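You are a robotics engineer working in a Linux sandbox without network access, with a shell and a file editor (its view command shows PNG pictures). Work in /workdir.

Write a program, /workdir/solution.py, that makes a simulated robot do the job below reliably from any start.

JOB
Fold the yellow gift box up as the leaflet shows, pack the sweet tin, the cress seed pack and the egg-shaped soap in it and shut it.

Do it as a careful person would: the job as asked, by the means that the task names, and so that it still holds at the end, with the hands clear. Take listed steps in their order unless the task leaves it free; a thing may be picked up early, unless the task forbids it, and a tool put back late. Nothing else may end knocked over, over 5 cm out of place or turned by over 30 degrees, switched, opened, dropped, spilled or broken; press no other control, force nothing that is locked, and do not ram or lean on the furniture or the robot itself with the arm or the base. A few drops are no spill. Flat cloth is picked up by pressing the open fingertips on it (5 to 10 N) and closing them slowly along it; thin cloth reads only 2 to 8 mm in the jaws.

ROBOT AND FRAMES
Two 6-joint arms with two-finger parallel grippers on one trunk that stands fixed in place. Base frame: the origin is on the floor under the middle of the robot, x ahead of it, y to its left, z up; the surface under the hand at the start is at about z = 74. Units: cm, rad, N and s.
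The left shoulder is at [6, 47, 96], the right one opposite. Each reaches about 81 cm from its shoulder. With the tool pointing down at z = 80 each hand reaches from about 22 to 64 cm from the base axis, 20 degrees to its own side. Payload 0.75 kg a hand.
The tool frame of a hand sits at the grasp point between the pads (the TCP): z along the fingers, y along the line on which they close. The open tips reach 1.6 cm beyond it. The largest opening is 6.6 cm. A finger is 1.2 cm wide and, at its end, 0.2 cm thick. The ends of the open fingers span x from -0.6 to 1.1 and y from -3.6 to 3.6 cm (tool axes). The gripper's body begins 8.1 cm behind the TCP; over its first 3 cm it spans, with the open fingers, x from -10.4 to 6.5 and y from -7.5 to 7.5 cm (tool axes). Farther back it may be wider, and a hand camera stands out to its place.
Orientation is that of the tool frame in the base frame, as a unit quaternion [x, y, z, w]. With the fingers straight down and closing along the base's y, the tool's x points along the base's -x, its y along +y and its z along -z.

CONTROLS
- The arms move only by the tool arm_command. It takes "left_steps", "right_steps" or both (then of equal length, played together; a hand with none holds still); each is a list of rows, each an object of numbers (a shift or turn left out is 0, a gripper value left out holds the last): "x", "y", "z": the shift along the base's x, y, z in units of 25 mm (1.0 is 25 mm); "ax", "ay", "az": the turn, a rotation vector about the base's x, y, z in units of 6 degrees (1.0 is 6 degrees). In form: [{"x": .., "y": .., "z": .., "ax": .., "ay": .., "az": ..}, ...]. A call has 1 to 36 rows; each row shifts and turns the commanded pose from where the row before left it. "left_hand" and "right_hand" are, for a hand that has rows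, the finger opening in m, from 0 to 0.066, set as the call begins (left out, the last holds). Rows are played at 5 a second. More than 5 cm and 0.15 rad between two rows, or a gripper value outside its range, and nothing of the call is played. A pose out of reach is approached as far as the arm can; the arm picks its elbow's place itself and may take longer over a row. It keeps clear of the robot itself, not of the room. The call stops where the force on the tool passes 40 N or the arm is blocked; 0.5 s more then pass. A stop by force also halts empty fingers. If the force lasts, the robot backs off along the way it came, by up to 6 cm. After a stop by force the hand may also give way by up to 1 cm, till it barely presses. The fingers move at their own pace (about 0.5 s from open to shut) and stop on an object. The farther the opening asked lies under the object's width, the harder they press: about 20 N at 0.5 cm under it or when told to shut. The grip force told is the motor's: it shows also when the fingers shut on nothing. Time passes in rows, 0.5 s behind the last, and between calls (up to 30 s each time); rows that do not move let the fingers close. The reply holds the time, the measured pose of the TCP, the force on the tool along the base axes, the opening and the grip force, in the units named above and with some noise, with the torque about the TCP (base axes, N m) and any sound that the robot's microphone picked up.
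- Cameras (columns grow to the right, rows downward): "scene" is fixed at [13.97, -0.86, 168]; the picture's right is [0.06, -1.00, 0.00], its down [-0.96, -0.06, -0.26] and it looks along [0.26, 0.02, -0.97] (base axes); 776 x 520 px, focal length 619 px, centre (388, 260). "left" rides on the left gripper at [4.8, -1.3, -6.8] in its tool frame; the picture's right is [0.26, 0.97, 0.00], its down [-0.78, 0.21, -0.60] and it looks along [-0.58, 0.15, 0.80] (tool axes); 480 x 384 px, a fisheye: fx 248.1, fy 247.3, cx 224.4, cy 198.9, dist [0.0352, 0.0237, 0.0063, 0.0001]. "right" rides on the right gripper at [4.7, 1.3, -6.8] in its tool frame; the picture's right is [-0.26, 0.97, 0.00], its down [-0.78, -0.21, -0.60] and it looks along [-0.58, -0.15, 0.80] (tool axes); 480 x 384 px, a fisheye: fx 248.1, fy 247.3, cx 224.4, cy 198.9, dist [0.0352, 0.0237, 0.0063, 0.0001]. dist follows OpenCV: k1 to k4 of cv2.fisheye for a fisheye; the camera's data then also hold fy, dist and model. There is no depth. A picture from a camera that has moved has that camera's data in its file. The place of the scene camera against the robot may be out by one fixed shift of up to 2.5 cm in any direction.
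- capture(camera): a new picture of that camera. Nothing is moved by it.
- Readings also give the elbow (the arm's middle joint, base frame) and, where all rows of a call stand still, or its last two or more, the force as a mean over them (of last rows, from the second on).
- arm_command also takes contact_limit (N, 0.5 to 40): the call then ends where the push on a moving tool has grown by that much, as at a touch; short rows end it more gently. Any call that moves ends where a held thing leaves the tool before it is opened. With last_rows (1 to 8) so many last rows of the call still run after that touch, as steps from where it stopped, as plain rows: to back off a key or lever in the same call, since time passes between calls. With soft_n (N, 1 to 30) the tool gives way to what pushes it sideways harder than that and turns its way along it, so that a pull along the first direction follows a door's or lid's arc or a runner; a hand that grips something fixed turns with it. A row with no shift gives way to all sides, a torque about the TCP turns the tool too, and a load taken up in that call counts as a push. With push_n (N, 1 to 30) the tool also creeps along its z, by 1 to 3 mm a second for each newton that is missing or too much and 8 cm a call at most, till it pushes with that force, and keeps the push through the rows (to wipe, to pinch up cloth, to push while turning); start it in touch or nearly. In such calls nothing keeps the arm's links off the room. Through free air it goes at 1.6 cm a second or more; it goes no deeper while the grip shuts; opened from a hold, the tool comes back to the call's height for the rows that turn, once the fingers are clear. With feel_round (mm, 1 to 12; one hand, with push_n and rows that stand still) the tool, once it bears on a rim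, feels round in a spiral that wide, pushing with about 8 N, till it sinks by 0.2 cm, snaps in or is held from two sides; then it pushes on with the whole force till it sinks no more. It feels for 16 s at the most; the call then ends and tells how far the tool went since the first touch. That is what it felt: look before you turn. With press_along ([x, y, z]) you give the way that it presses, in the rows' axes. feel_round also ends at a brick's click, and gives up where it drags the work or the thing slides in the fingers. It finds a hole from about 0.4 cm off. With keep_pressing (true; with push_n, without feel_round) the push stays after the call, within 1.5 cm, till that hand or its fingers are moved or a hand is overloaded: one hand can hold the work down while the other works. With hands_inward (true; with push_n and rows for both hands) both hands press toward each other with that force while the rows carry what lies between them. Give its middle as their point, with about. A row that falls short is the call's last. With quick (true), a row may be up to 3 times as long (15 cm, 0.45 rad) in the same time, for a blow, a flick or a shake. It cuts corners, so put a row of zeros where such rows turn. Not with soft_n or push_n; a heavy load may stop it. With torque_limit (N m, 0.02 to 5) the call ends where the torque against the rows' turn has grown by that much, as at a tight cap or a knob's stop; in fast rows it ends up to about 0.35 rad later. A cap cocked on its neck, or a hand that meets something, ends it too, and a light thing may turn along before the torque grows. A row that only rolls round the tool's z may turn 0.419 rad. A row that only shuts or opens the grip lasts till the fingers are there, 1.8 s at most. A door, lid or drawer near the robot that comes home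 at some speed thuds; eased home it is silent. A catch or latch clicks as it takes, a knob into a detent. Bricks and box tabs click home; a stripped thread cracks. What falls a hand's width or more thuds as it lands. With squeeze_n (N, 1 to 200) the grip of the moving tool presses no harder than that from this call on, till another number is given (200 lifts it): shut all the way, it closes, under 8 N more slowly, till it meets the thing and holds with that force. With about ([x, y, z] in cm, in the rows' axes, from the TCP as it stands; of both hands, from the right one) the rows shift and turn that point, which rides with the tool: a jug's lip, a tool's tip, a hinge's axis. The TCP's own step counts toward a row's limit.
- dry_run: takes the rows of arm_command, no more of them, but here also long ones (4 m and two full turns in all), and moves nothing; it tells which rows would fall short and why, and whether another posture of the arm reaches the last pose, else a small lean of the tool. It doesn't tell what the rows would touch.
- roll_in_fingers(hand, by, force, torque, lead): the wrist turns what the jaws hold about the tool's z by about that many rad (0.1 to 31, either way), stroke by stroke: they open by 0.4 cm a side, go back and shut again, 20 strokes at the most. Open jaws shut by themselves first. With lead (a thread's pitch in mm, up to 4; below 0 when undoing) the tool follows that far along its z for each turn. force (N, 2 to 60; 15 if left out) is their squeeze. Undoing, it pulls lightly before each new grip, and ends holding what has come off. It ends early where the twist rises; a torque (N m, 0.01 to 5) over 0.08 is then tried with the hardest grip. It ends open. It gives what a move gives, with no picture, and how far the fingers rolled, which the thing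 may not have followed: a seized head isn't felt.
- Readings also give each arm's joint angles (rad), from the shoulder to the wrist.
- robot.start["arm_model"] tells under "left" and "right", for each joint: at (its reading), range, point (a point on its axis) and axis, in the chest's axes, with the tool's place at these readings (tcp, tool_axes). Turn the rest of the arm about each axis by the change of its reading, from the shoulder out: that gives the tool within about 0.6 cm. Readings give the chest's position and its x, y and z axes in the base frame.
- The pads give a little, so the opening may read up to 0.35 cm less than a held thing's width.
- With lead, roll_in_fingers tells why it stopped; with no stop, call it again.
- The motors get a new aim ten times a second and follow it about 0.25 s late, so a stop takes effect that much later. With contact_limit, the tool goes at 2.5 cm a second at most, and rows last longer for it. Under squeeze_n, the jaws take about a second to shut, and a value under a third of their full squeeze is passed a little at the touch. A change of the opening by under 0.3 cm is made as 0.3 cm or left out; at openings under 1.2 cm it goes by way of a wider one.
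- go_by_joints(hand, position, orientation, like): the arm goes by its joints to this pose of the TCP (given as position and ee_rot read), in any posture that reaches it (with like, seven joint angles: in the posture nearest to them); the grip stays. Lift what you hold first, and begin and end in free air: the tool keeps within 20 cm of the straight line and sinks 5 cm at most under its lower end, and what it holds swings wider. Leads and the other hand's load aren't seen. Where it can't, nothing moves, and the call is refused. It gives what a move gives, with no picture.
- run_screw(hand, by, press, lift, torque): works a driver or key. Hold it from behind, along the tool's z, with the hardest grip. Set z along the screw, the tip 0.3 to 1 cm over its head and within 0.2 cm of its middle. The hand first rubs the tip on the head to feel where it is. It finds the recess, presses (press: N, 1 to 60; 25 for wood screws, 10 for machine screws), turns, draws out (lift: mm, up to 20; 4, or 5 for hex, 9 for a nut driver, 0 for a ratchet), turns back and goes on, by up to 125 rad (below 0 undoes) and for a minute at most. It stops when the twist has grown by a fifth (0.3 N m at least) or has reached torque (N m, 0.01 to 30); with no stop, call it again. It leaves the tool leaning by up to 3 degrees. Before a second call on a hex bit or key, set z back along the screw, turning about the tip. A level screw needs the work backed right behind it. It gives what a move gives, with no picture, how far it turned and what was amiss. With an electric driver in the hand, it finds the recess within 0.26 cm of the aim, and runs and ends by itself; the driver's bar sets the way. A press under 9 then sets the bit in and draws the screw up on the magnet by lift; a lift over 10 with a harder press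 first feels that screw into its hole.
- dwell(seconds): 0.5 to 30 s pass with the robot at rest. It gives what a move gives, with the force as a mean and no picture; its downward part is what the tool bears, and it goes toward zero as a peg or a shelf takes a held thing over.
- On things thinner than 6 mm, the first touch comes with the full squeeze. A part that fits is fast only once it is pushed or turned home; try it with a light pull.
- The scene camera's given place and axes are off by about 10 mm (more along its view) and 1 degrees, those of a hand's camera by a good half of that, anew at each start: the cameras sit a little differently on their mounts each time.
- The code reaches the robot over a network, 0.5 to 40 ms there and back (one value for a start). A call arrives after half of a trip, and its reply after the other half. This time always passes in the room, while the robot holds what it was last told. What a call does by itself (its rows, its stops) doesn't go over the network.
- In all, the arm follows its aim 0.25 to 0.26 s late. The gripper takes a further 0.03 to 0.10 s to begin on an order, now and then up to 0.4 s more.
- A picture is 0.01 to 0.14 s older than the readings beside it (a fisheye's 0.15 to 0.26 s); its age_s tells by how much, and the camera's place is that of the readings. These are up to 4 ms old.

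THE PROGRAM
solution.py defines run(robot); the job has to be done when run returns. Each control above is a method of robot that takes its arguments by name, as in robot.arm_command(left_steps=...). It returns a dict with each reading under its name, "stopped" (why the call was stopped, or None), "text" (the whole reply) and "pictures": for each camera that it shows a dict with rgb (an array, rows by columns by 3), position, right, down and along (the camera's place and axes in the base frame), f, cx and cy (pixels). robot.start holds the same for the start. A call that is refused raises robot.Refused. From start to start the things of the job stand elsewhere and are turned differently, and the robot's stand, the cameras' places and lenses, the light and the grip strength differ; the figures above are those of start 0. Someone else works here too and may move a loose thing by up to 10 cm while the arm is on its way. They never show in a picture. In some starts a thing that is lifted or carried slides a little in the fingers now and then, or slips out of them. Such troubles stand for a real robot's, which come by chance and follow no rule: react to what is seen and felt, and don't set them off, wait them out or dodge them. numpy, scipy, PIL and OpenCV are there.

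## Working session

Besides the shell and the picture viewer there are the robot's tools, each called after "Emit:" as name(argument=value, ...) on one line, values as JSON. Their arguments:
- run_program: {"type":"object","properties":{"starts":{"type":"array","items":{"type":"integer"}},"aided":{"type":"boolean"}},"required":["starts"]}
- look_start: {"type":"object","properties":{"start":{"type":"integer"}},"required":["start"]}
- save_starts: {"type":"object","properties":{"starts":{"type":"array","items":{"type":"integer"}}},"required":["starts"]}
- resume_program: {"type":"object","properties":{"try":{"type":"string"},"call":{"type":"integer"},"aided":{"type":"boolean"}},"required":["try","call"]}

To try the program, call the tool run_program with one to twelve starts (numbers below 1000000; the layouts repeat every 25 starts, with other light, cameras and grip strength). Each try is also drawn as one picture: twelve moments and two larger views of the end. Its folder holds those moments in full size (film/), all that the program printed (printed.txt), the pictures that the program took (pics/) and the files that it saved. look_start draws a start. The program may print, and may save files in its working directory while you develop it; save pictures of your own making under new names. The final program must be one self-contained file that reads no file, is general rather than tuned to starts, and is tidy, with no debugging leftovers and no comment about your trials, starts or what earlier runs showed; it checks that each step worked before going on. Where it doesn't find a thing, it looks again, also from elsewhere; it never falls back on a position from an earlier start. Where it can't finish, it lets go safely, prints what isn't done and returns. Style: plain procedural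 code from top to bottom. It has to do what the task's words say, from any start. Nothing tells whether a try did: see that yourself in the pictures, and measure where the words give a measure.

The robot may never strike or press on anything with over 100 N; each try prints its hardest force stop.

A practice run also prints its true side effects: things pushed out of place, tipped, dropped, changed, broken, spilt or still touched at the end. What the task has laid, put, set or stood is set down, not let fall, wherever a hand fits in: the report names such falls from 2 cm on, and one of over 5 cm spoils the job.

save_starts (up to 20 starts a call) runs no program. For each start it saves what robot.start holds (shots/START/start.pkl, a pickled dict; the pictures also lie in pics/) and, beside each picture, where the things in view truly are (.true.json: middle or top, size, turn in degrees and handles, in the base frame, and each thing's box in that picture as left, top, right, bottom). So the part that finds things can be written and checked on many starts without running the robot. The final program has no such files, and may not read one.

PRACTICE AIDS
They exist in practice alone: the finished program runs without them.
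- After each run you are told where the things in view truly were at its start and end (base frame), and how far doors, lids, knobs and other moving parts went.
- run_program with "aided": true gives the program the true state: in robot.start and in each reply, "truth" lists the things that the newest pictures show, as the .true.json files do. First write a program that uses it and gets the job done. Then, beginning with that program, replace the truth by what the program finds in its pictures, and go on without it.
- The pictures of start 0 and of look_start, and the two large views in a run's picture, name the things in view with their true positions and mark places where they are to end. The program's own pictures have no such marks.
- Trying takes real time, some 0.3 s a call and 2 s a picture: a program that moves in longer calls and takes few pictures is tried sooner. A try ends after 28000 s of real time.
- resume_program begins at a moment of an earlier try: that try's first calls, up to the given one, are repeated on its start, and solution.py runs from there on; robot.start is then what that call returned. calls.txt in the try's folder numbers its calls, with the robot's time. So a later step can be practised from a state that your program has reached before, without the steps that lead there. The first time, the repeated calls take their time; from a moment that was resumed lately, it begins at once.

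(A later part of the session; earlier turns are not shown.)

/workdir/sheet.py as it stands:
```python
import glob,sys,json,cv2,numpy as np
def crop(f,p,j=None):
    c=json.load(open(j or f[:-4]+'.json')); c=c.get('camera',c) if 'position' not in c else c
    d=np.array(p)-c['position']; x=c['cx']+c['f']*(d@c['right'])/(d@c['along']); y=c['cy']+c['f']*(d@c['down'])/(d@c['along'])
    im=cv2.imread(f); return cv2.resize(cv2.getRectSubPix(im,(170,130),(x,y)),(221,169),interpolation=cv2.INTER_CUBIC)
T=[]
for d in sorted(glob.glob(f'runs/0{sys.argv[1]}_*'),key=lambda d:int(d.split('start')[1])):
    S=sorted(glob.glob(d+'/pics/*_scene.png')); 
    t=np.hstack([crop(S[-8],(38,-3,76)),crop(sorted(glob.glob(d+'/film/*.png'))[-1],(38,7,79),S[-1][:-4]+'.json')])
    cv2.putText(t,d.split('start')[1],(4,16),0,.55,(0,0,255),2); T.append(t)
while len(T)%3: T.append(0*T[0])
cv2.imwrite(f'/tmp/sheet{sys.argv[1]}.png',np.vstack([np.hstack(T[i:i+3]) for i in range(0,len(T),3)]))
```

Emit:
run_program(starts=[42002,43005,44007,45008,46009,47011,48012,49014,50016,51017,52019,53020])

```text
start 42002: the program ran to its end; ended at 863 s after 466 calls; force stops 0; side effects: none; picture: runs/069_start42002/film.png
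truly, at the start (base frame, cm): yellow gift box middle [36.9, 15.9, 74.1], turned -91.0 degrees; sweet tin middle [52.0, 24.2, 75.1], turned -77.0 degrees; yellow gift box inside top [37.3, 15.9, 74.2], turned -91.0 degrees; cress seed pack middle [45.0, 33.0, 74.9], turned 53.0 degrees; egg-shaped soap middle [43.5, -16.5, 74.9], turned 101.0 degrees; yellow gift box right front ear middle [29.3, 5.5, 74.1], turned to -0.0 degrees (shut 90.0, open 0.0); yellow gift box right inner wall middle [36.7, -0.9, 74.1], turned to -0.0 degrees (shut 90.0, open 0.0); yellow gift box right wall top middle [36.8, 1.9, 74.1], turned to -0.0 degrees (shut 90.0, open 0.0); yellow gift box right outer wall middle [36.8, 4.7, 74.1], turned to -0.0 degrees (shut 90.0, open 0.0); yellow gift box left inner wall middle [37.2, 32.7, 74.1], turned to 0.0 degrees (shut 90.0, open 0.0); yellow gift box left wall top middle [37.1, 29.9, 74.1], turned to 0.0 degrees (shut 90.0, open 0.0); yellow gift box right back ear middle [44.3, 5.3, 74.1], turned to 0.0 degrees (shut 90.0, open 0.0); yellow gift box front wall middle [29.3, 16.0, 74.1], turned to -0.0 degrees (shut 90.0, open 0.0); yellow gift box left outer wall middle [37.1, 27.1, 74.1], turned to 0.0 degrees (shut 90.0, open 0.0); yellow gift box left back ear middle [44.6, 26.4, 74.1], turned to 0.0 degrees (shut 90.0, open 0.0); yellow gift box left front ear middle [29.5, 26.5, 74.1], turned to -0.0 degrees (shut 90.0, open 0.0)
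truly, at the end (base frame, cm): yellow gift box inside top [38.1, 7.7, 74.2], turned -95.0 degrees; yellow gift box left wall top middle [38.4, 16.1, 79.3], turned to 87.5 degrees (shut 90.0, open 0.0); yellow gift box left outer wall middle [38.4, 16.3, 76.7], turned to 89.5 degrees (shut 90.0, open 0.0); yellow gift box left lid wing middle [38.2, 15.5, 77.2], turned to 90.1 degrees (shut 90.0, open 0.0); yellow gift box left inner wall middle [38.3, 15.8, 76.8], turned to 91.7 degrees (shut 90.0, open 0.0); yellow gift box lid middle [37.7, 7.7, 79.1], turned to 90.7 degrees (shut 90.0, open 0.0); yellow gift box front wall middle [32.6, 8.1, 76.7], turned to 89.1 degrees (shut 90.0, open 0.0); yellow gift box tuck flap middle [32.8, 8.1, 76.6], turned to 88.8 degrees (shut 90.0, open 0.0); yellow gift box back wall middle [42.7, 7.3, 76.7], turned to 91.3 degrees (shut 90.0, open 0.0)
truly, parts that move: yellow gift box right front ear turns from 90 (shut) to 0 (open) degrees: -0 at the start, -55.4 to 172 on the way, 89.4 at the end; yellow gift box right inner wall turns from 90 (shut) to 0 (open) degrees: -0 at the start, -0 to 106.1 on the way, 87.9 at the end; yellow gift box right wall top turns from 90 (shut) to 0 (open) degrees: -0 at the start, -0 to 103.4 on the way, 91.3 at the end; yellow gift box right outer wall turns from 90 (shut) to 0 (open) degrees: -0 at the start, -0.1 to 90.5 on the way, 89.5 at the end; yellow gift box left inner wall turns from 90 (shut) to 0 (open) degrees: 0 at the start, 0 to 106.7 on the way, 91.7 at the end; yellow gift box left wall top turns from 90 (shut) to 0 (open) degrees: 0 at the start, 0 to 103.1 on the way, 87.5 at the end; yellow gift box right back ear turns from 90 (shut) to 0 (open) degrees: 0 at the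 start, -5.9 to 172 on the way, 89.5 at the end; yellow gift box front wall turns from 90 (shut) to 0 (open) degrees: -0 at the start, -0 to 159.9 on the way, 89.1 at the end

start 43005: the program ran to its end; ended at 922 s after 496 calls; force stops 0; side effects: none; picture: runs/069_start43005/film.png
truly, at the start (base frame, cm): yellow gift box middle [34.2, 7.5, 74.1], turned -125.0 degrees; sweet tin middle [47.8, 24.9, 74.9], turned -158.0 degrees; yellow gift box inside top [34.6, 7.3, 74.2], turned -125.0 degrees; cress seed pack middle [54.7, 22.3, 74.9], turned -97.0 degrees; egg-shaped soap middle [44.0, -31.7, 74.9], turned -105.0 degrees; yellow gift box right wall top middle [26.1, -3.9, 74.1], turned to -0.0 degrees (shut 90.0, open 0.0); yellow gift box right inner wall middle [24.5, -6.2, 74.1], turned to -0.0 degrees (shut 90.0, open 0.0); yellow gift box right outer wall middle [27.7, -1.6, 74.1], turned to -0.0 degrees (shut 90.0, open 0.0); yellow gift box right back ear middle [34.3, -5.5, 74.1], turned to 0.0 degrees (shut 90.0, open 0.0); yellow gift box right front ear middle [22.0, 3.3, 74.1], turned to -0.0 degrees (shut 90.0, open 0.0); yellow gift box right lid wing middle [41.2, -9.3, 74.1], turned to 0.0 degrees (shut 90.0, open 0.0); yellow gift box back wall middle [40.5, 3.0, 74.1], turned to -0.0 degrees (shut 90.0, open 0.0); yellow gift box left front ear middle [34.2, 20.4, 74.1], turned to -0.0 degrees (shut 90.0, open 0.0); yellow gift box left outer wall middle [40.7, 16.6, 74.1], turned to -0.0 degrees (shut 90.0, open 0.0); yellow gift box left wall top middle [42.4, 18.9, 74.1], turned to -0.0 degrees (shut 90.0, open 0.0); yellow gift box left inner wall middle [44.0, 21.2, 74.1], turned to -0.0 degrees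 (shut 90.0, open 0.0)
truly, at the end (base frame, cm): yellow gift box inside top [38.1, 6.9, 74.2], turned -96.0 degrees; yellow gift box left wall top middle [38.6, 15.2, 79.3], turned to 95.0 degrees (shut 90.0, open 0.0); yellow gift box left outer wall middle [38.6, 15.5, 76.7], turned to 89.5 degrees (shut 90.0, open 0.0); yellow gift box left lid wing middle [38.4, 14.5, 77.2], turned to 93.7 degrees (shut 90.0, open 0.0); yellow gift box left inner wall middle [38.5, 15.0, 76.7], turned to 84.2 degrees (shut 90.0, open 0.0); yellow gift box lid middle [37.7, 6.9, 79.1], turned to 90.6 degrees (shut 90.0, open 0.0); yellow gift box front wall middle [32.6, 7.5, 76.7], turned to 89.2 degrees (shut 90.0, open 0.0); yellow gift box tuck flap middle [32.8, 7.4, 76.7], turned to 89.0 degrees (shut 90.0, open 0.0); yellow gift box back wall middle [42.7, 6.4, 76.7], turned to 91.2 degrees (shut 90.0, open 0.0)
truly, parts that move: yellow gift box right wall top turns from 90 (shut) to 0 (open) degrees: -0 at the start, -0 to 103.6 on the way, 90.6 at the end; yellow gift box right inner wall turns from 90 (shut) to 0 (open) degrees: -0 at the start, -0 to 106.2 on the way, 88.6 at the end; yellow gift box right outer wall turns from 90 (shut) to 0 (open) degrees: -0 at the start, -0.8 to 90.5 on the way, 89.5 at the end; yellow gift box right back ear turns from 90 (shut) to 0 (open) degrees: 0 at the start, -5.6 to 172 on the way, 89.4 at the end; yellow gift box right front ear turns from 90 (shut) to 0 (open) degrees: -0 at the start, -52.5 to 172 on the way, 89.4 at the end; yellow gift box right lid wing turns from 90 (shut) to 0 (open) degrees: 0 at the start, 0 to 172 on the way, 91.7 at the end; yellow gift box back wall turns from 90 (shut) to 0 (open) degrees: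 -0 at the start, -0.2 to 92.1 on the way, 91.2 at the end; yellow gift box left front ear turns from 90 (shut) to 0 (open) degrees: -0 at the start, -52.5 to 172 on the way, 89.4 at the end

start 44007: the program ran to its end; ended at 842 s after 464 calls; force stops 0; side effects: none; picture: runs/069_start44007/film.png
truly, at the start (base frame, cm): yellow gift box middle [36.1, -10.5, 74.1], turned -76.0 degrees; sweet tin middle [33.4, 15.4, 74.9], turned -123.0 degrees; yellow gift box inside top [36.5, -10.4, 74.2], turned -76.0 degrees; cress seed pack middle [45.2, 14.4, 74.9], turned -173.0 degrees; egg-shaped soap middle [48.3, -29.2, 74.9], turned -86.0 degrees; yellow gift box left inner wall middle [32.2, 5.8, 74.1], turned to -0.0 degrees (shut 90.0, open 0.0); yellow gift box left wall top middle [32.8, 3.1, 74.1], turned to -0.0 degrees (shut 90.0, open 0.0); yellow gift box left outer wall middle [33.5, 0.4, 74.1], turned to -0.0 degrees (shut 90.0, open 0.0); yellow gift box left back ear middle [41.0, 1.5, 74.1], turned to 0.0 degrees (shut 90.0, open 0.0); yellow gift box left front ear middle [26.3, -2.0, 74.1], turned to -0.0 degrees (shut 90.0, open 0.0); yellow gift box left lid wing middle [48.9, 2.5, 74.1], turned to 0.0 degrees (shut 90.0, open 0.0); yellow gift box back wall middle [43.6, -8.7, 74.1], turned to -0.0 degrees (shut 90.0, open 0.0); yellow gift box right wall top middle [39.5, -24.1, 74.1], turned to -0.0 degrees (shut 90.0, open 0.0); yellow gift box right outer wall middle [38.8, -21.4, 74.1], turned to -0.0 degrees (shut 90.0, open 0.0); yellow gift box right inner wall middle [40.1, -26.8, 74.1], turned to -0.0 degrees (shut 90.0, open 0.0); yellow gift box right front ear middle [31.3, -22.5, 74.1], turned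 to -0.0 degrees (shut 90.0, open 0.0)
truly, at the end (base frame, cm): yellow gift box inside top [37.7, 6.7, 74.2], turned -95.0 degrees; yellow gift box left wall top middle [38.0, 15.1, 79.3], turned to 94.4 degrees (shut 90.0, open 0.0); yellow gift box left outer wall middle [38.0, 15.3, 76.7], turned to 89.5 degrees (shut 90.0, open 0.0); yellow gift box left lid wing middle [37.8, 14.4, 77.2], turned to 90.7 degrees (shut 90.0, open 0.0); yellow gift box left inner wall middle [37.9, 14.8, 76.7], turned to 84.8 degrees (shut 90.0, open 0.0); yellow gift box lid middle [37.3, 6.7, 79.2], turned to 90.2 degrees (shut 90.0, open 0.0); yellow gift box tuck flap middle [32.3, 7.1, 76.7], turned to 89.4 degrees (shut 90.0, open 0.0); yellow gift box front wall middle [32.2, 7.2, 76.7], turned to 89.0 degrees (shut 90.0, open 0.0); yellow gift box back wall middle [42.3, 6.3, 76.7], turned to 91.4 degrees (shut 90.0, open 0.0)
truly, parts that move: yellow gift box left inner wall turns from 90 (shut) to 0 (open) degrees: -0 at the start, -0 to 106.6 on the way, 84.8 at the end; yellow gift box left wall top turns from 90 (shut) to 0 (open) degrees: -0 at the start, -0 to 103.3 on the way, 94.4 at the end; yellow gift box left outer wall turns from 90 (shut) to 0 (open) degrees: -0 at the start, -0 to 90.5 on the way, 89.5 at the end; yellow gift box left back ear turns from 90 (shut) to 0 (open) degrees: 0 at the start, 0 to 172 on the way, 89.4 at the end; yellow gift box left front ear turns from 90 (shut) to 0 (open) degrees: -0 at the start, -46.2 to 172 on the way, 89.4 at the end; yellow gift box left lid wing turns from 90 (shut) to 0 (open) degrees: 0 at the start, 0 to 172 on the way, 90.7 at the end; yellow gift box back wall turns from 90 (shut) to 0 (open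) degrees: -0 at the start, -0 to 93.4 on the way, 91.4 at the end; yellow gift box right wall top turns from 90 (shut) to 0 (open) degrees: -0 at the start, -0 to 103.6 on the way, 95.4 at the end

start 45008: the program ran to its end; ended at 871 s after 476 calls; force stops 0; side effects: none; picture: runs/069_start45008/film.png
truly, at the start (base frame, cm): yellow gift box middle [35.3, 16.0, 74.1], turned -99.0 degrees; sweet tin middle [48.5, 30.8, 74.9], turned -40.0 degrees; yellow gift box inside top [35.7, 15.9, 74.2], turned -99.0 degrees; cress seed pack middle [59.2, 16.3, 75.1], turned -26.0 degrees; egg-shaped soap middle [48.4, -20.6, 74.9], turned -11.0 degrees; yellow gift box right inner wall middle [32.7, -0.6, 74.1], turned to -0.0 degrees (shut 90.0, open 0.0); yellow gift box right wall top middle [33.1, 2.1, 74.1], turned to -0.0 degrees (shut 90.0, open 0.0); yellow gift box right outer wall middle [33.6, 4.9, 74.1], turned to -0.0 degrees (shut 90.0, open 0.0); yellow gift box right front ear middle [26.2, 6.8, 74.1], turned to -0.0 degrees (shut 90.0, open 0.0); yellow gift box right back ear middle [41.1, 4.4, 74.1], turned to 0.0 degrees (shut 90.0, open 0.0); yellow gift box left inner wall middle [38.0, 32.6, 74.1], turned to 0.0 degrees (shut 90.0, open 0.0); yellow gift box left wall top middle [37.5, 29.8, 74.1], turned to 0.0 degrees (shut 90.0, open 0.0); yellow gift box left back ear middle [44.4, 25.2, 74.1], turned to 0.0 degrees (shut 90.0, open 0.0); yellow gift box left outer wall middle [37.1, 27.1, 74.1], turned to -0.0 degrees (shut 90.0, open 0.0); yellow gift box left lid wing middle [52.1, 23.1, 74.1], turned to 0.0 degrees (shut 90.0, open 0.0); yellow gift box front wall middle [27.8, 17.2, 74.1], turned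 to 0.0 degrees (shut 90.0, open 0.0)
truly, at the end (base frame, cm): yellow gift box middle [37.9, 7.0, 74.1], turned -95.0 degrees; yellow gift box inside top [38.3, 7.0, 74.2], turned -95.0 degrees; yellow gift box left wall top middle [38.6, 15.4, 79.3], turned to 89.1 degrees (shut 90.0, open 0.0); yellow gift box left outer wall middle [38.6, 15.6, 76.7], turned to 89.5 degrees (shut 90.0, open 0.0); yellow gift box left inner wall middle [38.6, 15.1, 76.8], turned to 90.1 degrees (shut 90.0, open 0.0); yellow gift box lid middle [37.9, 7.0, 79.1], turned to 90.7 degrees (shut 90.0, open 0.0); yellow gift box front wall middle [32.7, 7.5, 76.7], turned to 89.1 degrees (shut 90.0, open 0.0); yellow gift box tuck flap middle [32.9, 7.5, 76.6], turned to 88.8 degrees (shut 90.0, open 0.0); yellow gift box back wall middle [42.9, 6.6, 76.7], turned to 91.4 degrees (shut 90.0, open 0.0)
truly, parts that move: yellow gift box right inner wall turns from 90 (shut) to 0 (open) degrees: -0 at the start, -0 to 106.6 on the way, 84.3 at the end; yellow gift box right wall top turns from 90 (shut) to 0 (open) degrees: -0 at the start, -0.1 to 103.3 on the way, 94.8 at the end; yellow gift box right outer wall turns from 90 (shut) to 0 (open) degrees: -0 at the start, -0.1 to 90.5 on the way, 89.5 at the end; yellow gift box right front ear turns from 90 (shut) to 0 (open) degrees: -0 at the start, -59.6 to 172 on the way, 89.4 at the end; yellow gift box right back ear turns from 90 (shut) to 0 (open) degrees: 0 at the start, -6.2 to 172 on the way, 89.5 at the end; yellow gift box left inner wall turns from 90 (shut) to 0 (open) degrees: 0 at the start, 0 to 107.9 on the way, 90.1 at the end; yellow gift box left wall top turns from 90 (shut) to 0 (open) degrees: 0 at the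 start, 0 to 103.1 on the way, 89.1 at the end; yellow gift box left back ear turns from 90 (shut) to 0 (open) degrees: 0 at the start, 0 to 172 on the way, 89.4 at the end

start 46009: the program ran to its end; ended at 875 s after 475 calls; force stops 0; side effects: none; picture: runs/069_start46009/film.png
truly, at the start (base frame, cm): yellow gift box middle [30.5, 6.6, 74.1], turned -111.0 degrees; sweet tin middle [34.5, 32.0, 74.9], turned -173.0 degrees; yellow gift box inside top [30.9, 6.5, 74.2], turned -111.0 degrees; cress seed pack middle [48.3, 27.0, 74.9], turned 29.0 degrees; egg-shaped soap middle [45.6, -19.0, 74.9], turned 93.0 degrees; yellow gift box right outer wall middle [26.4, -3.8, 74.1], turned to -0.0 degrees (shut 90.0, open 0.0); yellow gift box right wall top middle [25.4, -6.4, 74.1], turned to -0.0 degrees (shut 90.0, open 0.0); yellow gift box right back ear middle [33.7, -5.9, 74.1], turned to 0.0 degrees (shut 90.0, open 0.0); yellow gift box right inner wall middle [24.4, -9.0, 74.1], turned to -0.0 degrees (shut 90.0, open 0.0); yellow gift box right front ear middle [19.7, -0.4, 74.1], turned to -0.0 degrees (shut 90.0, open 0.0); yellow gift box back wall middle [37.7, 3.8, 74.1], turned to -0.0 degrees (shut 90.0, open 0.0); yellow gift box front wall middle [23.4, 9.4, 74.1], turned to 0.0 degrees (shut 90.0, open 0.0); yellow gift box right lid wing middle [41.4, -8.0, 74.1], turned to 0.0 degrees (shut 90.0, open 0.0); yellow gift box lid middle [44.8, 1.1, 74.1], turned to -0.0 degrees (shut 90.0, open 0.0); yellow gift box left inner wall middle [36.7, 22.3, 74.1], turned to -0.0 degrees (shut 90.0, open 0.0); yellow gift box left outer wall middle [34.6, 17.1, 74.1], turned to -0.0 degrees (shut 90.0, open 0.0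)
truly, at the end (base frame, cm): yellow gift box inside top [37.8, 6.9, 74.2], turned -95.0 degrees; yellow gift box left wall top middle [38.1, 15.2, 79.3], turned to 94.9 degrees (shut 90.0, open 0.0); yellow gift box left outer wall middle [38.1, 15.5, 76.7], turned to 89.5 degrees (shut 90.0, open 0.0); yellow gift box left lid wing middle [38.0, 14.6, 77.2], turned to 90.5 degrees (shut 90.0, open 0.0); yellow gift box left inner wall middle [38.1, 15.0, 76.7], turned to 84.2 degrees (shut 90.0, open 0.0); yellow gift box lid middle [37.4, 6.9, 79.2], turned to 90.5 degrees (shut 90.0, open 0.0); yellow gift box tuck flap middle [32.4, 7.3, 76.7], turned to 89.1 degrees (shut 90.0, open 0.0); yellow gift box front wall middle [32.3, 7.4, 76.7], turned to 89.3 degrees (shut 90.0, open 0.0); yellow gift box back wall middle [42.4, 6.5, 76.7], turned to 91.1 degrees (shut 90.0, open 0.0)
truly, parts that move: yellow gift box right outer wall turns from 90 (shut) to 0 (open) degrees: -0 at the start, -0 to 90.5 on the way, 89.5 at the end; yellow gift box right wall top turns from 90 (shut) to 0 (open) degrees: -0 at the start, -0 to 103.6 on the way, 95.1 at the end; yellow gift box right back ear turns from 90 (shut) to 0 (open) degrees: 0 at the start, -5.6 to 172 on the way, 89.4 at the end; yellow gift box right inner wall turns from 90 (shut) to 0 (open) degrees: -0 at the start, -0 to 106.2 on the way, 84 at the end; yellow gift box right front ear turns from 90 (shut) to 0 (open) degrees: -0 at the start, -72.7 to 172 on the way, 89.4 at the end; yellow gift box back wall turns from 90 (shut) to 0 (open) degrees: -0 at the start, -0 to 92.6 on the way, 91.1 at the end; yellow gift box front wall turns from 90 (shut) to 0 (open) degrees: 0 at the start, 0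 to 165.1 on the way, 89.3 at the end; yellow gift box right lid wing turns from 90 (shut) to 0 (open) degrees: 0 at the start, 0 to 172 on the way, 90.4 at the end

start 47011: the program ran to its end; ended at 1058 s after 584 calls; force stops 0; side effects: none; picture: runs/069_start47011/film.png
truly, at the start (base frame, cm): yellow gift box middle [36.7, 4.0, 74.1], turned -99.0 degrees; sweet tin middle [34.6, 25.3, 75.1], turned -84.0 degrees; yellow gift box inside top [37.1, 3.9, 74.2], turned -99.0 degrees; cress seed pack middle [55.3, 23.4, 74.9], turned 135.0 degrees; egg-shaped soap middle [52.3, -29.9, 74.9], turned -110.0 degrees; yellow gift box left wall top middle [38.8, 17.9, 74.1], turned to -0.0 degrees (shut 90.0, open 0.0); yellow gift box left inner wall middle [39.2, 20.6, 74.1], turned to -0.0 degrees (shut 90.0, open 0.0); yellow gift box left outer wall middle [38.4, 15.1, 74.1], turned to -0.0 degrees (shut 90.0, open 0.0); yellow gift box left front ear middle [30.8, 15.6, 74.1], turned to -0.0 degrees (shut 90.0, open 0.0); yellow gift box left back ear middle [45.7, 13.3, 74.1], turned to 0.0 degrees (shut 90.0, open 0.0); yellow gift box right wall top middle [34.6, -9.9, 74.1], turned to -0.0 degrees (shut 90.0, open 0.0); yellow gift box right outer wall middle [35.0, -7.1, 74.1], turned to -0.0 degrees (shut 90.0, open 0.0); yellow gift box right inner wall middle [34.2, -12.6, 74.1], turned to -0.0 degrees (shut 90.0, open 0.0); yellow gift box right front ear middle [27.7, -5.3, 74.1], turned to -0.0 degrees (shut 90.0, open 0.0); yellow gift box right back ear middle [42.6, -7.5, 74.1], turned to 0.0 degrees (shut 90.0, open 0.0); yellow gift box front wall middle [29.1, 5.2, 74.1], turned to 0.0 degrees (shut 90.0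, open 0.0)
truly, at the end (base frame, cm): yellow gift box middle [36.8, 7.8, 74.1], turned -93.0 degrees; yellow gift box inside top [37.2, 7.7, 74.2], turned -93.0 degrees; yellow gift box left wall top middle [37.3, 16.1, 79.3], turned to 94.7 degrees (shut 90.0, open 0.0); yellow gift box left outer wall middle [37.3, 16.3, 76.7], turned to 89.5 degrees (shut 90.0, open 0.0); yellow gift box left lid wing middle [37.1, 15.5, 77.2], turned to 90.5 degrees (shut 90.0, open 0.0); yellow gift box left inner wall middle [37.2, 15.8, 76.7], turned to 84.5 degrees (shut 90.0, open 0.0); yellow gift box lid middle [36.8, 7.8, 79.1], turned to 90.7 degrees (shut 90.0, open 0.0); yellow gift box front wall middle [31.6, 8.0, 76.7], turned to 89.1 degrees (shut 90.0, open 0.0); yellow gift box tuck flap middle [31.8, 8.0, 76.6], turned to 88.9 degrees (shut 90.0, open 0.0); yellow gift box back wall middle [41.8, 7.5, 76.7], turned to 91.4 degrees (shut 90.0, open 0.0)
truly, parts that move: yellow gift box left wall top turns from 90 (shut) to 0 (open) degrees: -0 at the start, -0 to 103.7 on the way, 94.7 at the end; yellow gift box left inner wall turns from 90 (shut) to 0 (open) degrees: -0 at the start, -0 to 109.7 on the way, 84.5 at the end; yellow gift box left outer wall turns from 90 (shut) to 0 (open) degrees: -0 at the start, -0 to 90.5 on the way, 89.5 at the end; yellow gift box left front ear turns from 90 (shut) to 0 (open) degrees: -0 at the start, -74.1 to 172 on the way, 89.4 at the end; yellow gift box left back ear turns from 90 (shut) to 0 (open) degrees: 0 at the start, 0 to 172 on the way, 89.4 at the end; yellow gift box right wall top turns from 90 (shut) to 0 (open) degrees: -0 at the start, -0 to 103.4 on the way, 95.5 at the end; yellow gift box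 right outer wall turns from 90 (shut) to 0 (open) degrees: -0 at the start, -0 to 90.5 on the way, 89.5 at the end; yellow gift box right inner wall turns from 90 (shut) to 0 (open) degrees: -0 at the start, -0 to 107.9 on the way, 83.7 at the end

start 48012: the program ran to its end; ended at 1013 s after 568 calls; force stops 0; side effects: none; picture: runs/069_start48012/film.png
truly, at the start (base frame, cm): yellow gift box middle [40.3, -17.2, 74.1], turned -116.0 degrees; sweet tin middle [58.7, 6.4, 74.9], turned 65.0 degrees; yellow gift box inside top [40.7, -17.4, 74.2], turned -116.0 degrees; cress seed pack middle [37.9, 9.3, 74.9], turned 91.0 degrees; egg-shaped soap middle [58.5, -33.7, 75.1], turned -28.0 degrees; yellow gift box left front ear middle [38.2, -4.4, 74.1], turned to -0.0 degrees (shut 90.0, open 0.0); yellow gift box right outer wall middle [35.3, -27.2, 74.1], turned to 0.0 degrees (shut 90.0, open 0.0); yellow gift box right front ear middle [28.9, -23.3, 74.1], turned to 0.0 degrees (shut 90.0, open 0.0); yellow gift box right wall top middle [34.1, -29.8, 74.1], turned to -0.0 degrees (shut 90.0, open 0.0); yellow gift box front wall middle [33.4, -13.8, 74.1], turned to 0.0 degrees (shut 90.0, open 0.0); yellow gift box left inner wall middle [47.7, -2.1, 74.1], turned to -0.0 degrees (shut 90.0, open 0.0); yellow gift box left wall top middle [46.5, -4.6, 74.1], turned to -0.0 degrees (shut 90.0, open 0.0); yellow gift box right inner wall middle [32.9, -32.2, 74.1], turned to -0.0 degrees (shut 90.0, open 0.0); yellow gift box right back ear middle [42.4, -30.0, 74.1], turned to 0.0 degrees (shut 90.0, open 0.0); yellow gift box left outer wall middle [45.3, -7.1, 74.1], turned to -0.0 degrees (shut 90.0, open 0.0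); yellow gift box back wall middle [47.2, -20.6, 74.1], turned to -0.0 degrees (shut 90.0, open 0.0)
truly, at the end (base frame, cm): yellow gift box inside top [38.0, 6.5, 74.2], turned -96.0 degrees; yellow gift box left wall top middle [38.4, 14.9, 79.3], turned to 92.8 degrees (shut 90.0, open 0.0); yellow gift box left outer wall middle [38.4, 15.1, 76.7], turned to 89.5 degrees (shut 90.0, open 0.0); yellow gift box left lid wing middle [38.2, 14.2, 77.2], turned to 91.1 degrees (shut 90.0, open 0.0); yellow gift box left inner wall middle [38.4, 14.6, 76.7], turned to 86.4 degrees (shut 90.0, open 0.0); yellow gift box lid middle [37.5, 6.5, 79.1], turned to 90.7 degrees (shut 90.0, open 0.0); yellow gift box front wall middle [32.4, 7.0, 76.7], turned to 89.1 degrees (shut 90.0, open 0.0); yellow gift box tuck flap middle [32.6, 7.0, 76.6], turned to 88.8 degrees (shut 90.0, open 0.0); yellow gift box back wall middle [42.6, 6.0, 76.7], turned to 91.4 degrees (shut 90.0, open 0.0)
truly, parts that move: yellow gift box left front ear turns from 90 (shut) to 0 (open) degrees: -0 at the start, -49 to 172 on the way, 89.4 at the end; yellow gift box right outer wall turns from 90 (shut) to 0 (open) degrees: 0 at the start, 0 to 90.5 on the way, 89.5 at the end; yellow gift box right front ear turns from 90 (shut) to 0 (open) degrees: 0 at the start, -49 to 172 on the way, 89.4 at the end; yellow gift box right wall top turns from 90 (shut) to 0 (open) degrees: -0 at the start, -0 to 103.7 on the way, 91.6 at the end; yellow gift box front wall turns from 90 (shut) to 0 (open) degrees: 0 at the start, 0 to 158.2 on the way, 89.1 at the end; yellow gift box left inner wall turns from 90 (shut) to 0 (open) degrees: -0 at the start, -0 to 109.7 on the way, 86.4 at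 the end; yellow gift box left wall top turns from 90 (shut) to 0 (open) degrees: -0 at the start, -0 to 103.7 on the way, 92.8 at the end; yellow gift box right inner wall turns from 90 (shut) to 0 (open) degrees: -0 at the start, -0 to 106 on the way, 87.6 at the end

start 49014: the program ran to its end; ended at 878 s after 505 calls; force stops 0; side effects: none; picture: runs/069_start49014/film.png
truly, at the start (base frame, cm): yellow gift box middle [34.0, -13.4, 74.1], turned -58.0 degrees; sweet tin middle [51.6, 8.5, 74.9], turned 92.0 degrees; yellow gift box inside top [34.3, -13.2, 74.2], turned -58.0 degrees; cress seed pack middle [31.9, 8.6, 74.9], turned 88.0 degrees; egg-shaped soap middle [52.0, -30.4, 74.9], turned 117.0 degrees; yellow gift box right outer wall middle [39.8, -23.0, 74.1], turned to -0.0 degrees (shut 90.0, open 0.0); yellow gift box right front ear middle [33.1, -26.3, 74.1], turned to -0.0 degrees (shut 90.0, open 0.0); yellow gift box right wall top middle [41.3, -25.4, 74.1], turned to -0.0 degrees (shut 90.0, open 0.0); yellow gift box right inner wall middle [42.8, -27.7, 74.1], turned to -0.0 degrees (shut 90.0, open 0.0); yellow gift box front wall middle [27.5, -17.4, 74.1], turned to 0.0 degrees (shut 90.0, open 0.0); yellow gift box right back ear middle [45.9, -18.5, 74.1], turned to 0.0 degrees (shut 90.0, open 0.0); yellow gift box back wall middle [40.6, -9.4, 74.1], turned to -0.0 degrees (shut 90.0, open 0.0); yellow gift box right lid wing middle [52.2, -13.6, 74.1], turned to 0.0 degrees (shut 90.0, open 0.0); yellow gift box left front ear middle [22.0, -8.4, 74.1], turned to -0.0 degrees (shut 90.0, open 0.0); yellow gift box left outer wall middle [28.1, -3.9, 74.1], turned to -0.0 degrees (shut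 90.0, open 0.0); yellow gift box lid middle [47.0, -5.4, 74.1], turned to -0.0 degrees (shut 90.0, open 0.0)
truly, at the end (base frame, cm): yellow gift box inside top [38.2, 7.4, 74.2], turned -94.0 degrees; yellow gift box left wall top middle [38.4, 15.8, 79.3], turned to 95.2 degrees (shut 90.0, open 0.0); yellow gift box left outer wall middle [38.4, 16.0, 76.7], turned to 89.5 degrees (shut 90.0, open 0.0); yellow gift box left lid wing middle [38.3, 15.1, 77.2], turned to 90.6 degrees (shut 90.0, open 0.0); yellow gift box left inner wall middle [38.4, 15.5, 76.7], turned to 84.0 degrees (shut 90.0, open 0.0); yellow gift box lid middle [37.8, 7.4, 79.1], turned to 90.6 degrees (shut 90.0, open 0.0); yellow gift box front wall middle [32.7, 7.8, 76.7], turned to 89.1 degrees (shut 90.0, open 0.0); yellow gift box tuck flap middle [32.9, 7.7, 76.7], turned to 88.9 degrees (shut 90.0, open 0.0); yellow gift box back wall middle [42.9, 7.1, 76.7], turned to 91.4 degrees (shut 90.0, open 0.0)
truly, parts that move: yellow gift box right outer wall turns from 90 (shut) to 0 (open) degrees: -0 at the start, -0 to 90.5 on the way, 89.5 at the end; yellow gift box right front ear turns from 90 (shut) to 0 (open) degrees: -0 at the start, -70.3 to 172 on the way, 89.4 at the end; yellow gift box right wall top turns from 90 (shut) to 0 (open) degrees: -0 at the start, -0 to 103.6 on the way, 93.1 at the end; yellow gift box right inner wall turns from 90 (shut) to 0 (open) degrees: -0 at the start, -0 to 108 on the way, 86 at the end; yellow gift box front wall turns from 90 (shut) to 0 (open) degrees: 0 at the start, 0 to 164.7 on the way, 89.1 at the end; yellow gift box right back ear turns from 90 (shut) to 0 (open) degrees: 0 at the start, -5.7 to 172 on the way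, 89.6 at the end; yellow gift box back wall turns from 90 (shut) to 0 (open) degrees: -0 at the start, -0 to 93.1 on the way, 91.4 at the end; yellow gift box right lid wing turns from 90 (shut) to 0 (open) degrees: 0 at the start, 0 to 172 on the way, 91.9 at the end

start 50016: the program ran to its end; ended at 1012 s after 548 calls; force stops 0; side effects: none; picture: runs/069_start50016/film.png
truly, at the start (base frame, cm): yellow gift box middle [38.3, -4.8, 74.1], turned -121.0 degrees; sweet tin middle [46.3, 26.2, 74.9], turned 82.0 degrees; yellow gift box inside top [38.6, -5.0, 74.2], turned -121.0 degrees; cress seed pack middle [31.5, 26.0, 74.9], turned 138.0 degrees; egg-shaped soap middle [56.5, -33.1, 74.9], turned -118.0 degrees; yellow gift box right outer wall middle [32.5, -14.3, 74.1], turned to -0.0 degrees (shut 90.0, open 0.0); yellow gift box right wall top middle [31.0, -16.8, 74.1], turned to -0.0 degrees (shut 90.0, open 0.0); yellow gift box right inner wall middle [29.6, -19.1, 74.1], turned to -0.0 degrees (shut 90.0, open 0.0); yellow gift box right back ear middle [39.2, -17.7, 74.1], turned to 0.0 degrees (shut 90.0, open 0.0); yellow gift box right front ear middle [26.4, -9.9, 74.1], turned to -0.0 degrees (shut 90.0, open 0.0); yellow gift box left front ear middle [37.3, 8.2, 74.1], turned to -0.0 degrees (shut 90.0, open 0.0); yellow gift box left inner wall middle [47.0, 9.6, 74.1], turned to -0.0 degrees (shut 90.0, open 0.0); yellow gift box left wall top middle [45.5, 7.2, 74.1], turned to -0.0 degrees (shut 90.0, open 0.0); yellow gift box back wall middle [44.9, -8.8, 74.1], turned to -0.0 degrees (shut 90.0, open 0.0); yellow gift box front wall middle [31.7, -0.8, 74.1], turned to 0.0 degrees (shut 90.0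, open 0.0); yellow gift box left outer wall middle [44.1, 4.8, 74.1], turned to -0.0 degrees (shut 90.0, open 0.0)
truly, at the end (base frame, cm): yellow gift box inside top [38.3, 7.2, 74.2], turned -95.0 degrees; yellow gift box left wall top middle [38.6, 15.6, 79.3], turned to 88.2 degrees (shut 90.0, open 0.0); yellow gift box left outer wall middle [38.6, 15.8, 76.7], turned to 89.5 degrees (shut 90.0, open 0.0); yellow gift box left inner wall middle [38.6, 15.3, 76.8], turned to 91.0 degrees (shut 90.0, open 0.0); yellow gift box lid middle [37.9, 7.3, 79.1], turned to 90.7 degrees (shut 90.0, open 0.0); yellow gift box front wall middle [32.7, 7.7, 76.7], turned to 89.1 degrees (shut 90.0, open 0.0); yellow gift box tuck flap middle [32.9, 7.7, 76.6], turned to 88.8 degrees (shut 90.0, open 0.0); yellow gift box back wall middle [42.9, 6.8, 76.7], turned to 91.4 degrees (shut 90.0, open 0.0)
truly, parts that move: yellow gift box right outer wall turns from 90 (shut) to 0 (open) degrees: -0 at the start, -0 to 90.5 on the way, 89.5 at the end; yellow gift box right wall top turns from 90 (shut) to 0 (open) degrees: -0 at the start, -0 to 103.8 on the way, 95.6 at the end; yellow gift box right inner wall turns from 90 (shut) to 0 (open) degrees: -0 at the start, -0 to 106.8 on the way, 83.6 at the end; yellow gift box right back ear turns from 90 (shut) to 0 (open) degrees: 0 at the start, -6.4 to 172 on the way, 89.5 at the end; yellow gift box right front ear turns from 90 (shut) to 0 (open) degrees: -0 at the start, -51.7 to 172 on the way, 89.4 at the end; yellow gift box left front ear turns from 90 (shut) to 0 (open) degrees: -0 at the start, -51.7 to 172 on the way, 89.4 at the end; yellow gift box left inner wall turns from 90 (shut) to 0 (open) degrees: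 -0 at the start, -0 to 105 on the way, 91 at the end; yellow gift box left wall top turns from 90 (shut) to 0 (open) degrees: -0 at the start, -0 to 103.2 on the way, 88.2 at the end

start 51017: the program ran to its end; ended at 875 s after 473 calls; force stops 0; side effects: none; picture: runs/069_start51017/film.png
truly, at the start (base frame, cm): yellow gift box middle [36.4, -0.5, 74.1], turned -85.0 degrees; sweet tin middle [39.4, 26.7, 74.9], turned -29.0 degrees; yellow gift box inside top [36.8, -0.5, 74.2], turned -85.0 degrees; cress seed pack middle [31.3, 20.9, 74.9], turned 175.0 degrees; egg-shaped soap middle [64.7, -22.3, 74.9], turned 48.0 degrees; yellow gift box right outer wall middle [37.4, -11.7, 74.1], turned to -0.0 degrees (shut 90.0, open 0.0); yellow gift box right front ear middle [29.8, -11.7, 74.1], turned to -0.0 degrees (shut 90.0, open 0.0); yellow gift box right wall top middle [37.6, -14.5, 74.1], turned to -0.0 degrees (shut 90.0, open 0.0); yellow gift box left wall top middle [35.1, 13.5, 74.1], turned to -0.0 degrees (shut 90.0, open 0.0); yellow gift box left inner wall middle [34.9, 16.2, 74.1], turned to -0.0 degrees (shut 90.0, open 0.0); yellow gift box left outer wall middle [35.4, 10.6, 74.1], turned to -0.0 degrees (shut 90.0, open 0.0); yellow gift box right inner wall middle [37.9, -17.2, 74.1], turned to -0.0 degrees (shut 90.0, open 0.0); yellow gift box left front ear middle [27.9, 9.3, 74.1], turned to -0.0 degrees (shut 90.0, open 0.0); yellow gift box right back ear middle [44.8, -10.3, 74.1], turned to 0.0 degrees (shut 90.0, open 0.0); yellow gift box front wall middle [28.7, -1.2, 74.1], turned to 0.0 degrees (shut 90.0, open 0.0); yellow gift box left back ear middle [42.9, 10.7, 74.1], turned to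 0.0 degrees (shut 90.0, open 0.0)
truly, at the end (base frame, cm): yellow gift box middle [38.2, 7.1, 74.1], turned -94.0 degrees; yellow gift box inside top [38.6, 7.1, 74.2], turned -94.0 degrees; yellow gift box left wall top middle [38.8, 15.4, 79.3], turned to 89.3 degrees (shut 90.0, open 0.0); yellow gift box left outer wall middle [38.8, 15.7, 76.7], turned to 89.5 degrees (shut 90.0, open 0.0); yellow gift box left lid wing middle [38.7, 14.8, 77.2], turned to 90.9 degrees (shut 90.0, open 0.0); yellow gift box left inner wall middle [38.8, 15.2, 76.8], turned to 89.9 degrees (shut 90.0, open 0.0); yellow gift box lid middle [38.2, 7.1, 79.1], turned to 90.9 degrees (shut 90.0, open 0.0); yellow gift box front wall middle [33.0, 7.5, 76.7], turned to 89.1 degrees (shut 90.0, open 0.0); yellow gift box tuck flap middle [33.2, 7.5, 76.6], turned to 88.7 degrees (shut 90.0, open 0.0); yellow gift box back wall middle [43.2, 6.7, 76.7], turned to 91.4 degrees (shut 90.0, open 0.0)
truly, parts that move: yellow gift box right outer wall turns from 90 (shut) to 0 (open) degrees: -0 at the start, -2.3 to 90.5 on the way, 89.5 at the end; yellow gift box right front ear turns from 90 (shut) to 0 (open) degrees: -0 at the start, -71.8 to 172.1 on the way, 89.4 at the end; yellow gift box right wall top turns from 90 (shut) to 0 (open) degrees: -0 at the start, -0 to 103.3 on the way, 95.4 at the end; yellow gift box left wall top turns from 90 (shut) to 0 (open) degrees: -0 at the start, -0.1 to 103.5 on the way, 89.3 at the end; yellow gift box left inner wall turns from 90 (shut) to 0 (open) degrees: -0 at the start, -0 to 108.2 on the way, 89.9 at the end; yellow gift box left outer wall turns from 90 (shut) to 0 (open) degrees: -0 at the start, -0 to 90.5 on the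 way, 89.5 at the end; yellow gift box right inner wall turns from 90 (shut) to 0 (open) degrees: -0 at the start, -0 to 106 on the way, 83.7 at the end; yellow gift box left front ear turns from 90 (shut) to 0 (open) degrees: -0 at the start, -71.8 to 172 on the way, 89.4 at the end

start 52019: the program ran to its end; ended at 986 s after 564 calls; force stops 0; side effects: none; picture: runs/069_start52019/film.png
truly, at the start (base frame, cm): yellow gift box middle [38.5, -17.5, 74.1], turned -93.0 degrees; sweet tin middle [33.1, 10.4, 74.9], turned 36.0 degrees; yellow gift box inside top [38.9, -17.5, 74.2], turned -93.0 degrees; cress seed pack middle [48.3, 9.4, 74.9], turned 54.0 degrees; egg-shaped soap middle [54.1, -36.4, 74.9], turned 68.0 degrees; yellow gift box left inner wall middle [39.2, -0.7, 74.1], turned to -0.0 degrees (shut 90.0, open 0.0); yellow gift box left wall top middle [39.1, -3.5, 74.1], turned to -0.0 degrees (shut 90.0, open 0.0); yellow gift box right back ear middle [45.5, -28.3, 74.1], turned to 0.0 degrees (shut 90.0, open 0.0); yellow gift box right wall top middle [37.9, -31.5, 74.1], turned to -0.0 degrees (shut 90.0, open 0.0); yellow gift box left outer wall middle [39.0, -6.3, 74.1], turned to -0.0 degrees (shut 90.0, open 0.0); yellow gift box right inner wall middle [37.7, -34.2, 74.1], turned to -0.0 degrees (shut 90.0, open 0.0); yellow gift box left front ear middle [31.4, -6.6, 74.1], turned to -0.0 degrees (shut 90.0, open 0.0); yellow gift box right outer wall middle [38.0, -28.7, 74.1], turned to -0.0 degrees (shut 90.0, open 0.0); yellow gift box right lid wing middle [53.5, -27.8, 74.1], turned to 0.0 degrees (shut 90.0, open 0.0); yellow gift box left back ear middle [46.5, -7.3, 74.1], turned to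 0.0 degrees (shut 90.0, open 0.0); yellow gift box back wall middle [46.2, -17.8, 74.1], turned to -0.0 degrees (shut 90.0, open 0.0)
truly, at the end (base frame, cm): yellow gift box inside top [37.7, 6.9, 74.2], turned -95.0 degrees; yellow gift box left wall top middle [38.1, 15.2, 79.3], turned to 94.5 degrees (shut 90.0, open 0.0); yellow gift box left outer wall middle [38.1, 15.5, 76.7], turned to 89.5 degrees (shut 90.0, open 0.0); yellow gift box left lid wing middle [37.9, 14.5, 77.2], turned to 94.5 degrees (shut 90.0, open 0.0); yellow gift box left inner wall middle [38.0, 14.9, 76.7], turned to 84.7 degrees (shut 90.0, open 0.0); yellow gift box lid middle [37.3, 6.9, 79.1], turned to 90.6 degrees (shut 90.0, open 0.0); yellow gift box front wall middle [32.2, 7.4, 76.7], turned to 89.1 degrees (shut 90.0, open 0.0); yellow gift box tuck flap middle [32.4, 7.3, 76.7], turned to 89.0 degrees (shut 90.0, open 0.0); yellow gift box back wall middle [42.3, 6.4, 76.7], turned to 91.4 degrees (shut 90.0, open 0.0)
truly, parts that move: yellow gift box left inner wall turns from 90 (shut) to 0 (open) degrees: -0 at the start, -0 to 106.8 on the way, 84.7 at the end; yellow gift box left wall top turns from 90 (shut) to 0 (open) degrees: -0 at the start, -0 to 103.6 on the way, 94.5 at the end; yellow gift box right back ear turns from 90 (shut) to 0 (open) degrees: 0 at the start, -5.7 to 172 on the way, 89.4 at the end; yellow gift box right wall top turns from 90 (shut) to 0 (open) degrees: -0 at the start, -0.1 to 103.3 on the way, 92.4 at the end; yellow gift box left outer wall turns from 90 (shut) to 0 (open) degrees: -0 at the start, -0 to 90.5 on the way, 89.5 at the end; yellow gift box right inner wall turns from 90 (shut) to 0 (open) degrees: -0 at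 the start, -0 to 105.6 on the way, 86.8 at the end; yellow gift box left front ear turns from 90 (shut) to 0 (open) degrees: -0 at the start, -48.3 to 172 on the way, 89.4 at the end; yellow gift box right outer wall turns from 90 (shut) to 0 (open) degrees: -0 at the start, -0 to 90.5 on the way, 89.5 at the end

start 53020: the program ran to its end; ended at 891 s after 484 calls; force stops 0; side effects: none; picture: runs/069_start53020/film.png
truly, at the start (base frame, cm): yellow gift box middle [31.9, -8.5, 74.1], turned -87.0 degrees; sweet tin middle [30.1, 15.6, 74.9], turned -76.0 degrees; yellow gift box inside top [32.3, -8.5, 74.2], turned -87.0 degrees; cress seed pack middle [50.4, 20.2, 74.9], turned -14.0 degrees; egg-shaped soap middle [70.4, -24.7, 74.9], turned -143.0 degrees; yellow gift box right outer wall middle [32.5, -19.7, 74.1], turned to -0.0 degrees (shut 90.0, open 0.0); yellow gift box right wall top middle [32.6, -22.5, 74.1], turned to -0.0 degrees (shut 90.0, open 0.0); yellow gift box right front ear middle [24.9, -19.4, 74.1], turned to -0.0 degrees (shut 90.0, open 0.0); yellow gift box right back ear middle [40.0, -18.7, 74.1], turned to 0.0 degrees (shut 90.0, open 0.0); yellow gift box front wall middle [24.3, -8.9, 74.1], turned to 0.0 degrees (shut 90.0, open 0.0); yellow gift box back wall middle [39.6, -8.1, 74.1], turned to -0.0 degrees (shut 90.0, open 0.0); yellow gift box right inner wall middle [32.8, -25.3, 74.1], turned to -0.0 degrees (shut 90.0, open 0.0); yellow gift box right lid wing middle [47.8, -17.4, 74.1], turned to 0.0 degrees (shut 90.0, open 0.0); yellow gift box lid middle [47.2, -7.8, 74.1], turned to -0.0 degrees (shut 90.0, open 0.0); yellow gift box left inner wall middle [31.1, 8.2,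 74.1], turned to -0.0 degrees (shut 90.0, open 0.0); yellow gift box left wall top middle [31.2, 5.5, 74.1], turned to -0.0 degrees (shut 90.0, open 0.0)
truly, at the end (base frame, cm): yellow gift box inside top [39.2, 6.7, 74.2], turned -96.0 degrees; yellow gift box left wall top middle [39.8, 15.1, 79.3], turned to 87.7 degrees (shut 90.0, open 0.0); yellow gift box left outer wall middle [39.8, 15.3, 76.7], turned to 89.5 degrees (shut 90.0, open 0.0); yellow gift box left inner wall middle [39.7, 14.8, 76.8], turned to 91.5 degrees (shut 90.0, open 0.0); yellow gift box lid middle [38.8, 6.7, 79.1], turned to 90.8 degrees (shut 90.0, open 0.0); yellow gift box front wall middle [33.7, 7.3, 76.7], turned to 89.0 degrees (shut 90.0, open 0.0); yellow gift box tuck flap middle [33.9, 7.3, 76.6], turned to 88.8 degrees (shut 90.0, open 0.0); yellow gift box back wall middle [43.8, 6.2, 76.7], turned to 91.5 degrees (shut 90.0, open 0.0)
truly, parts that move: yellow gift box right outer wall turns from 90 (shut) to 0 (open) degrees: -0 at the start, -0 to 90.6 on the way, 89.5 at the end; yellow gift box right wall top turns from 90 (shut) to 0 (open) degrees: -0 at the start, -0 to 103 on the way, 91.3 at the end; yellow gift box right front ear turns from 90 (shut) to 0 (open) degrees: -0 at the start, -74 to 172 on the way, 89.4 at the end; yellow gift box right back ear turns from 90 (shut) to 0 (open) degrees: 0 at the start, -6.2 to 172 on the way, 89.7 at the end; yellow gift box front wall turns from 90 (shut) to 0 (open) degrees: 0 at the start, 0 to 165.4 on the way, 89 at the end; yellow gift box back wall turns from 90 (shut) to 0 (open) degrees: -0 at the start, -0 to 92.2 on the way, 91.5 at the end; yellow gift box right inner wall turns from 90 (shut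) to 0 (open) degrees: -0 at the start, -0 to 107.5 on the way, 87.9 at the end; yellow gift box right lid wing turns from 90 (shut) to 0 (open) degrees: 0 at the start, 0 to 172 on the way, 90.8 at the end
```

```bash
cd /workdir; echo "printed:"; cat runs/069_*/printed.txt; python sheet.py 69; cmp solution.py runs/069_start53020/solution.py && echo same
```

```text
printed:
same
```

View /tmp/sheet69.png

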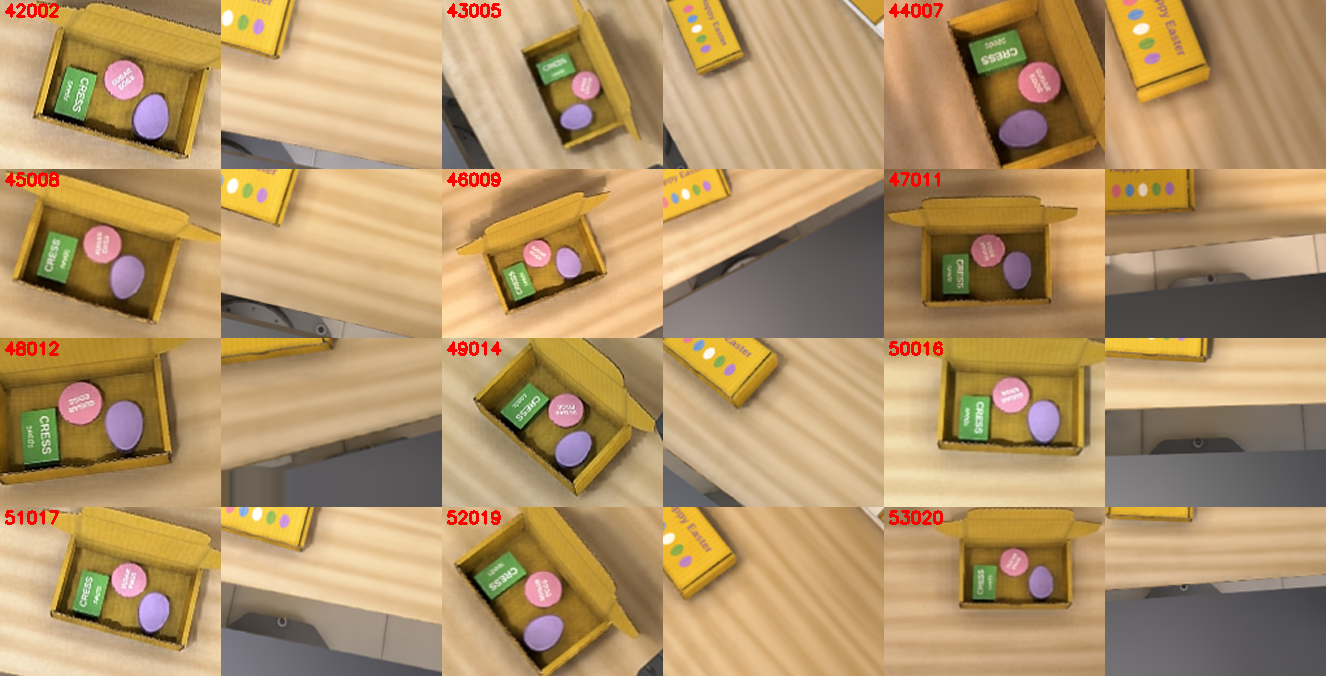

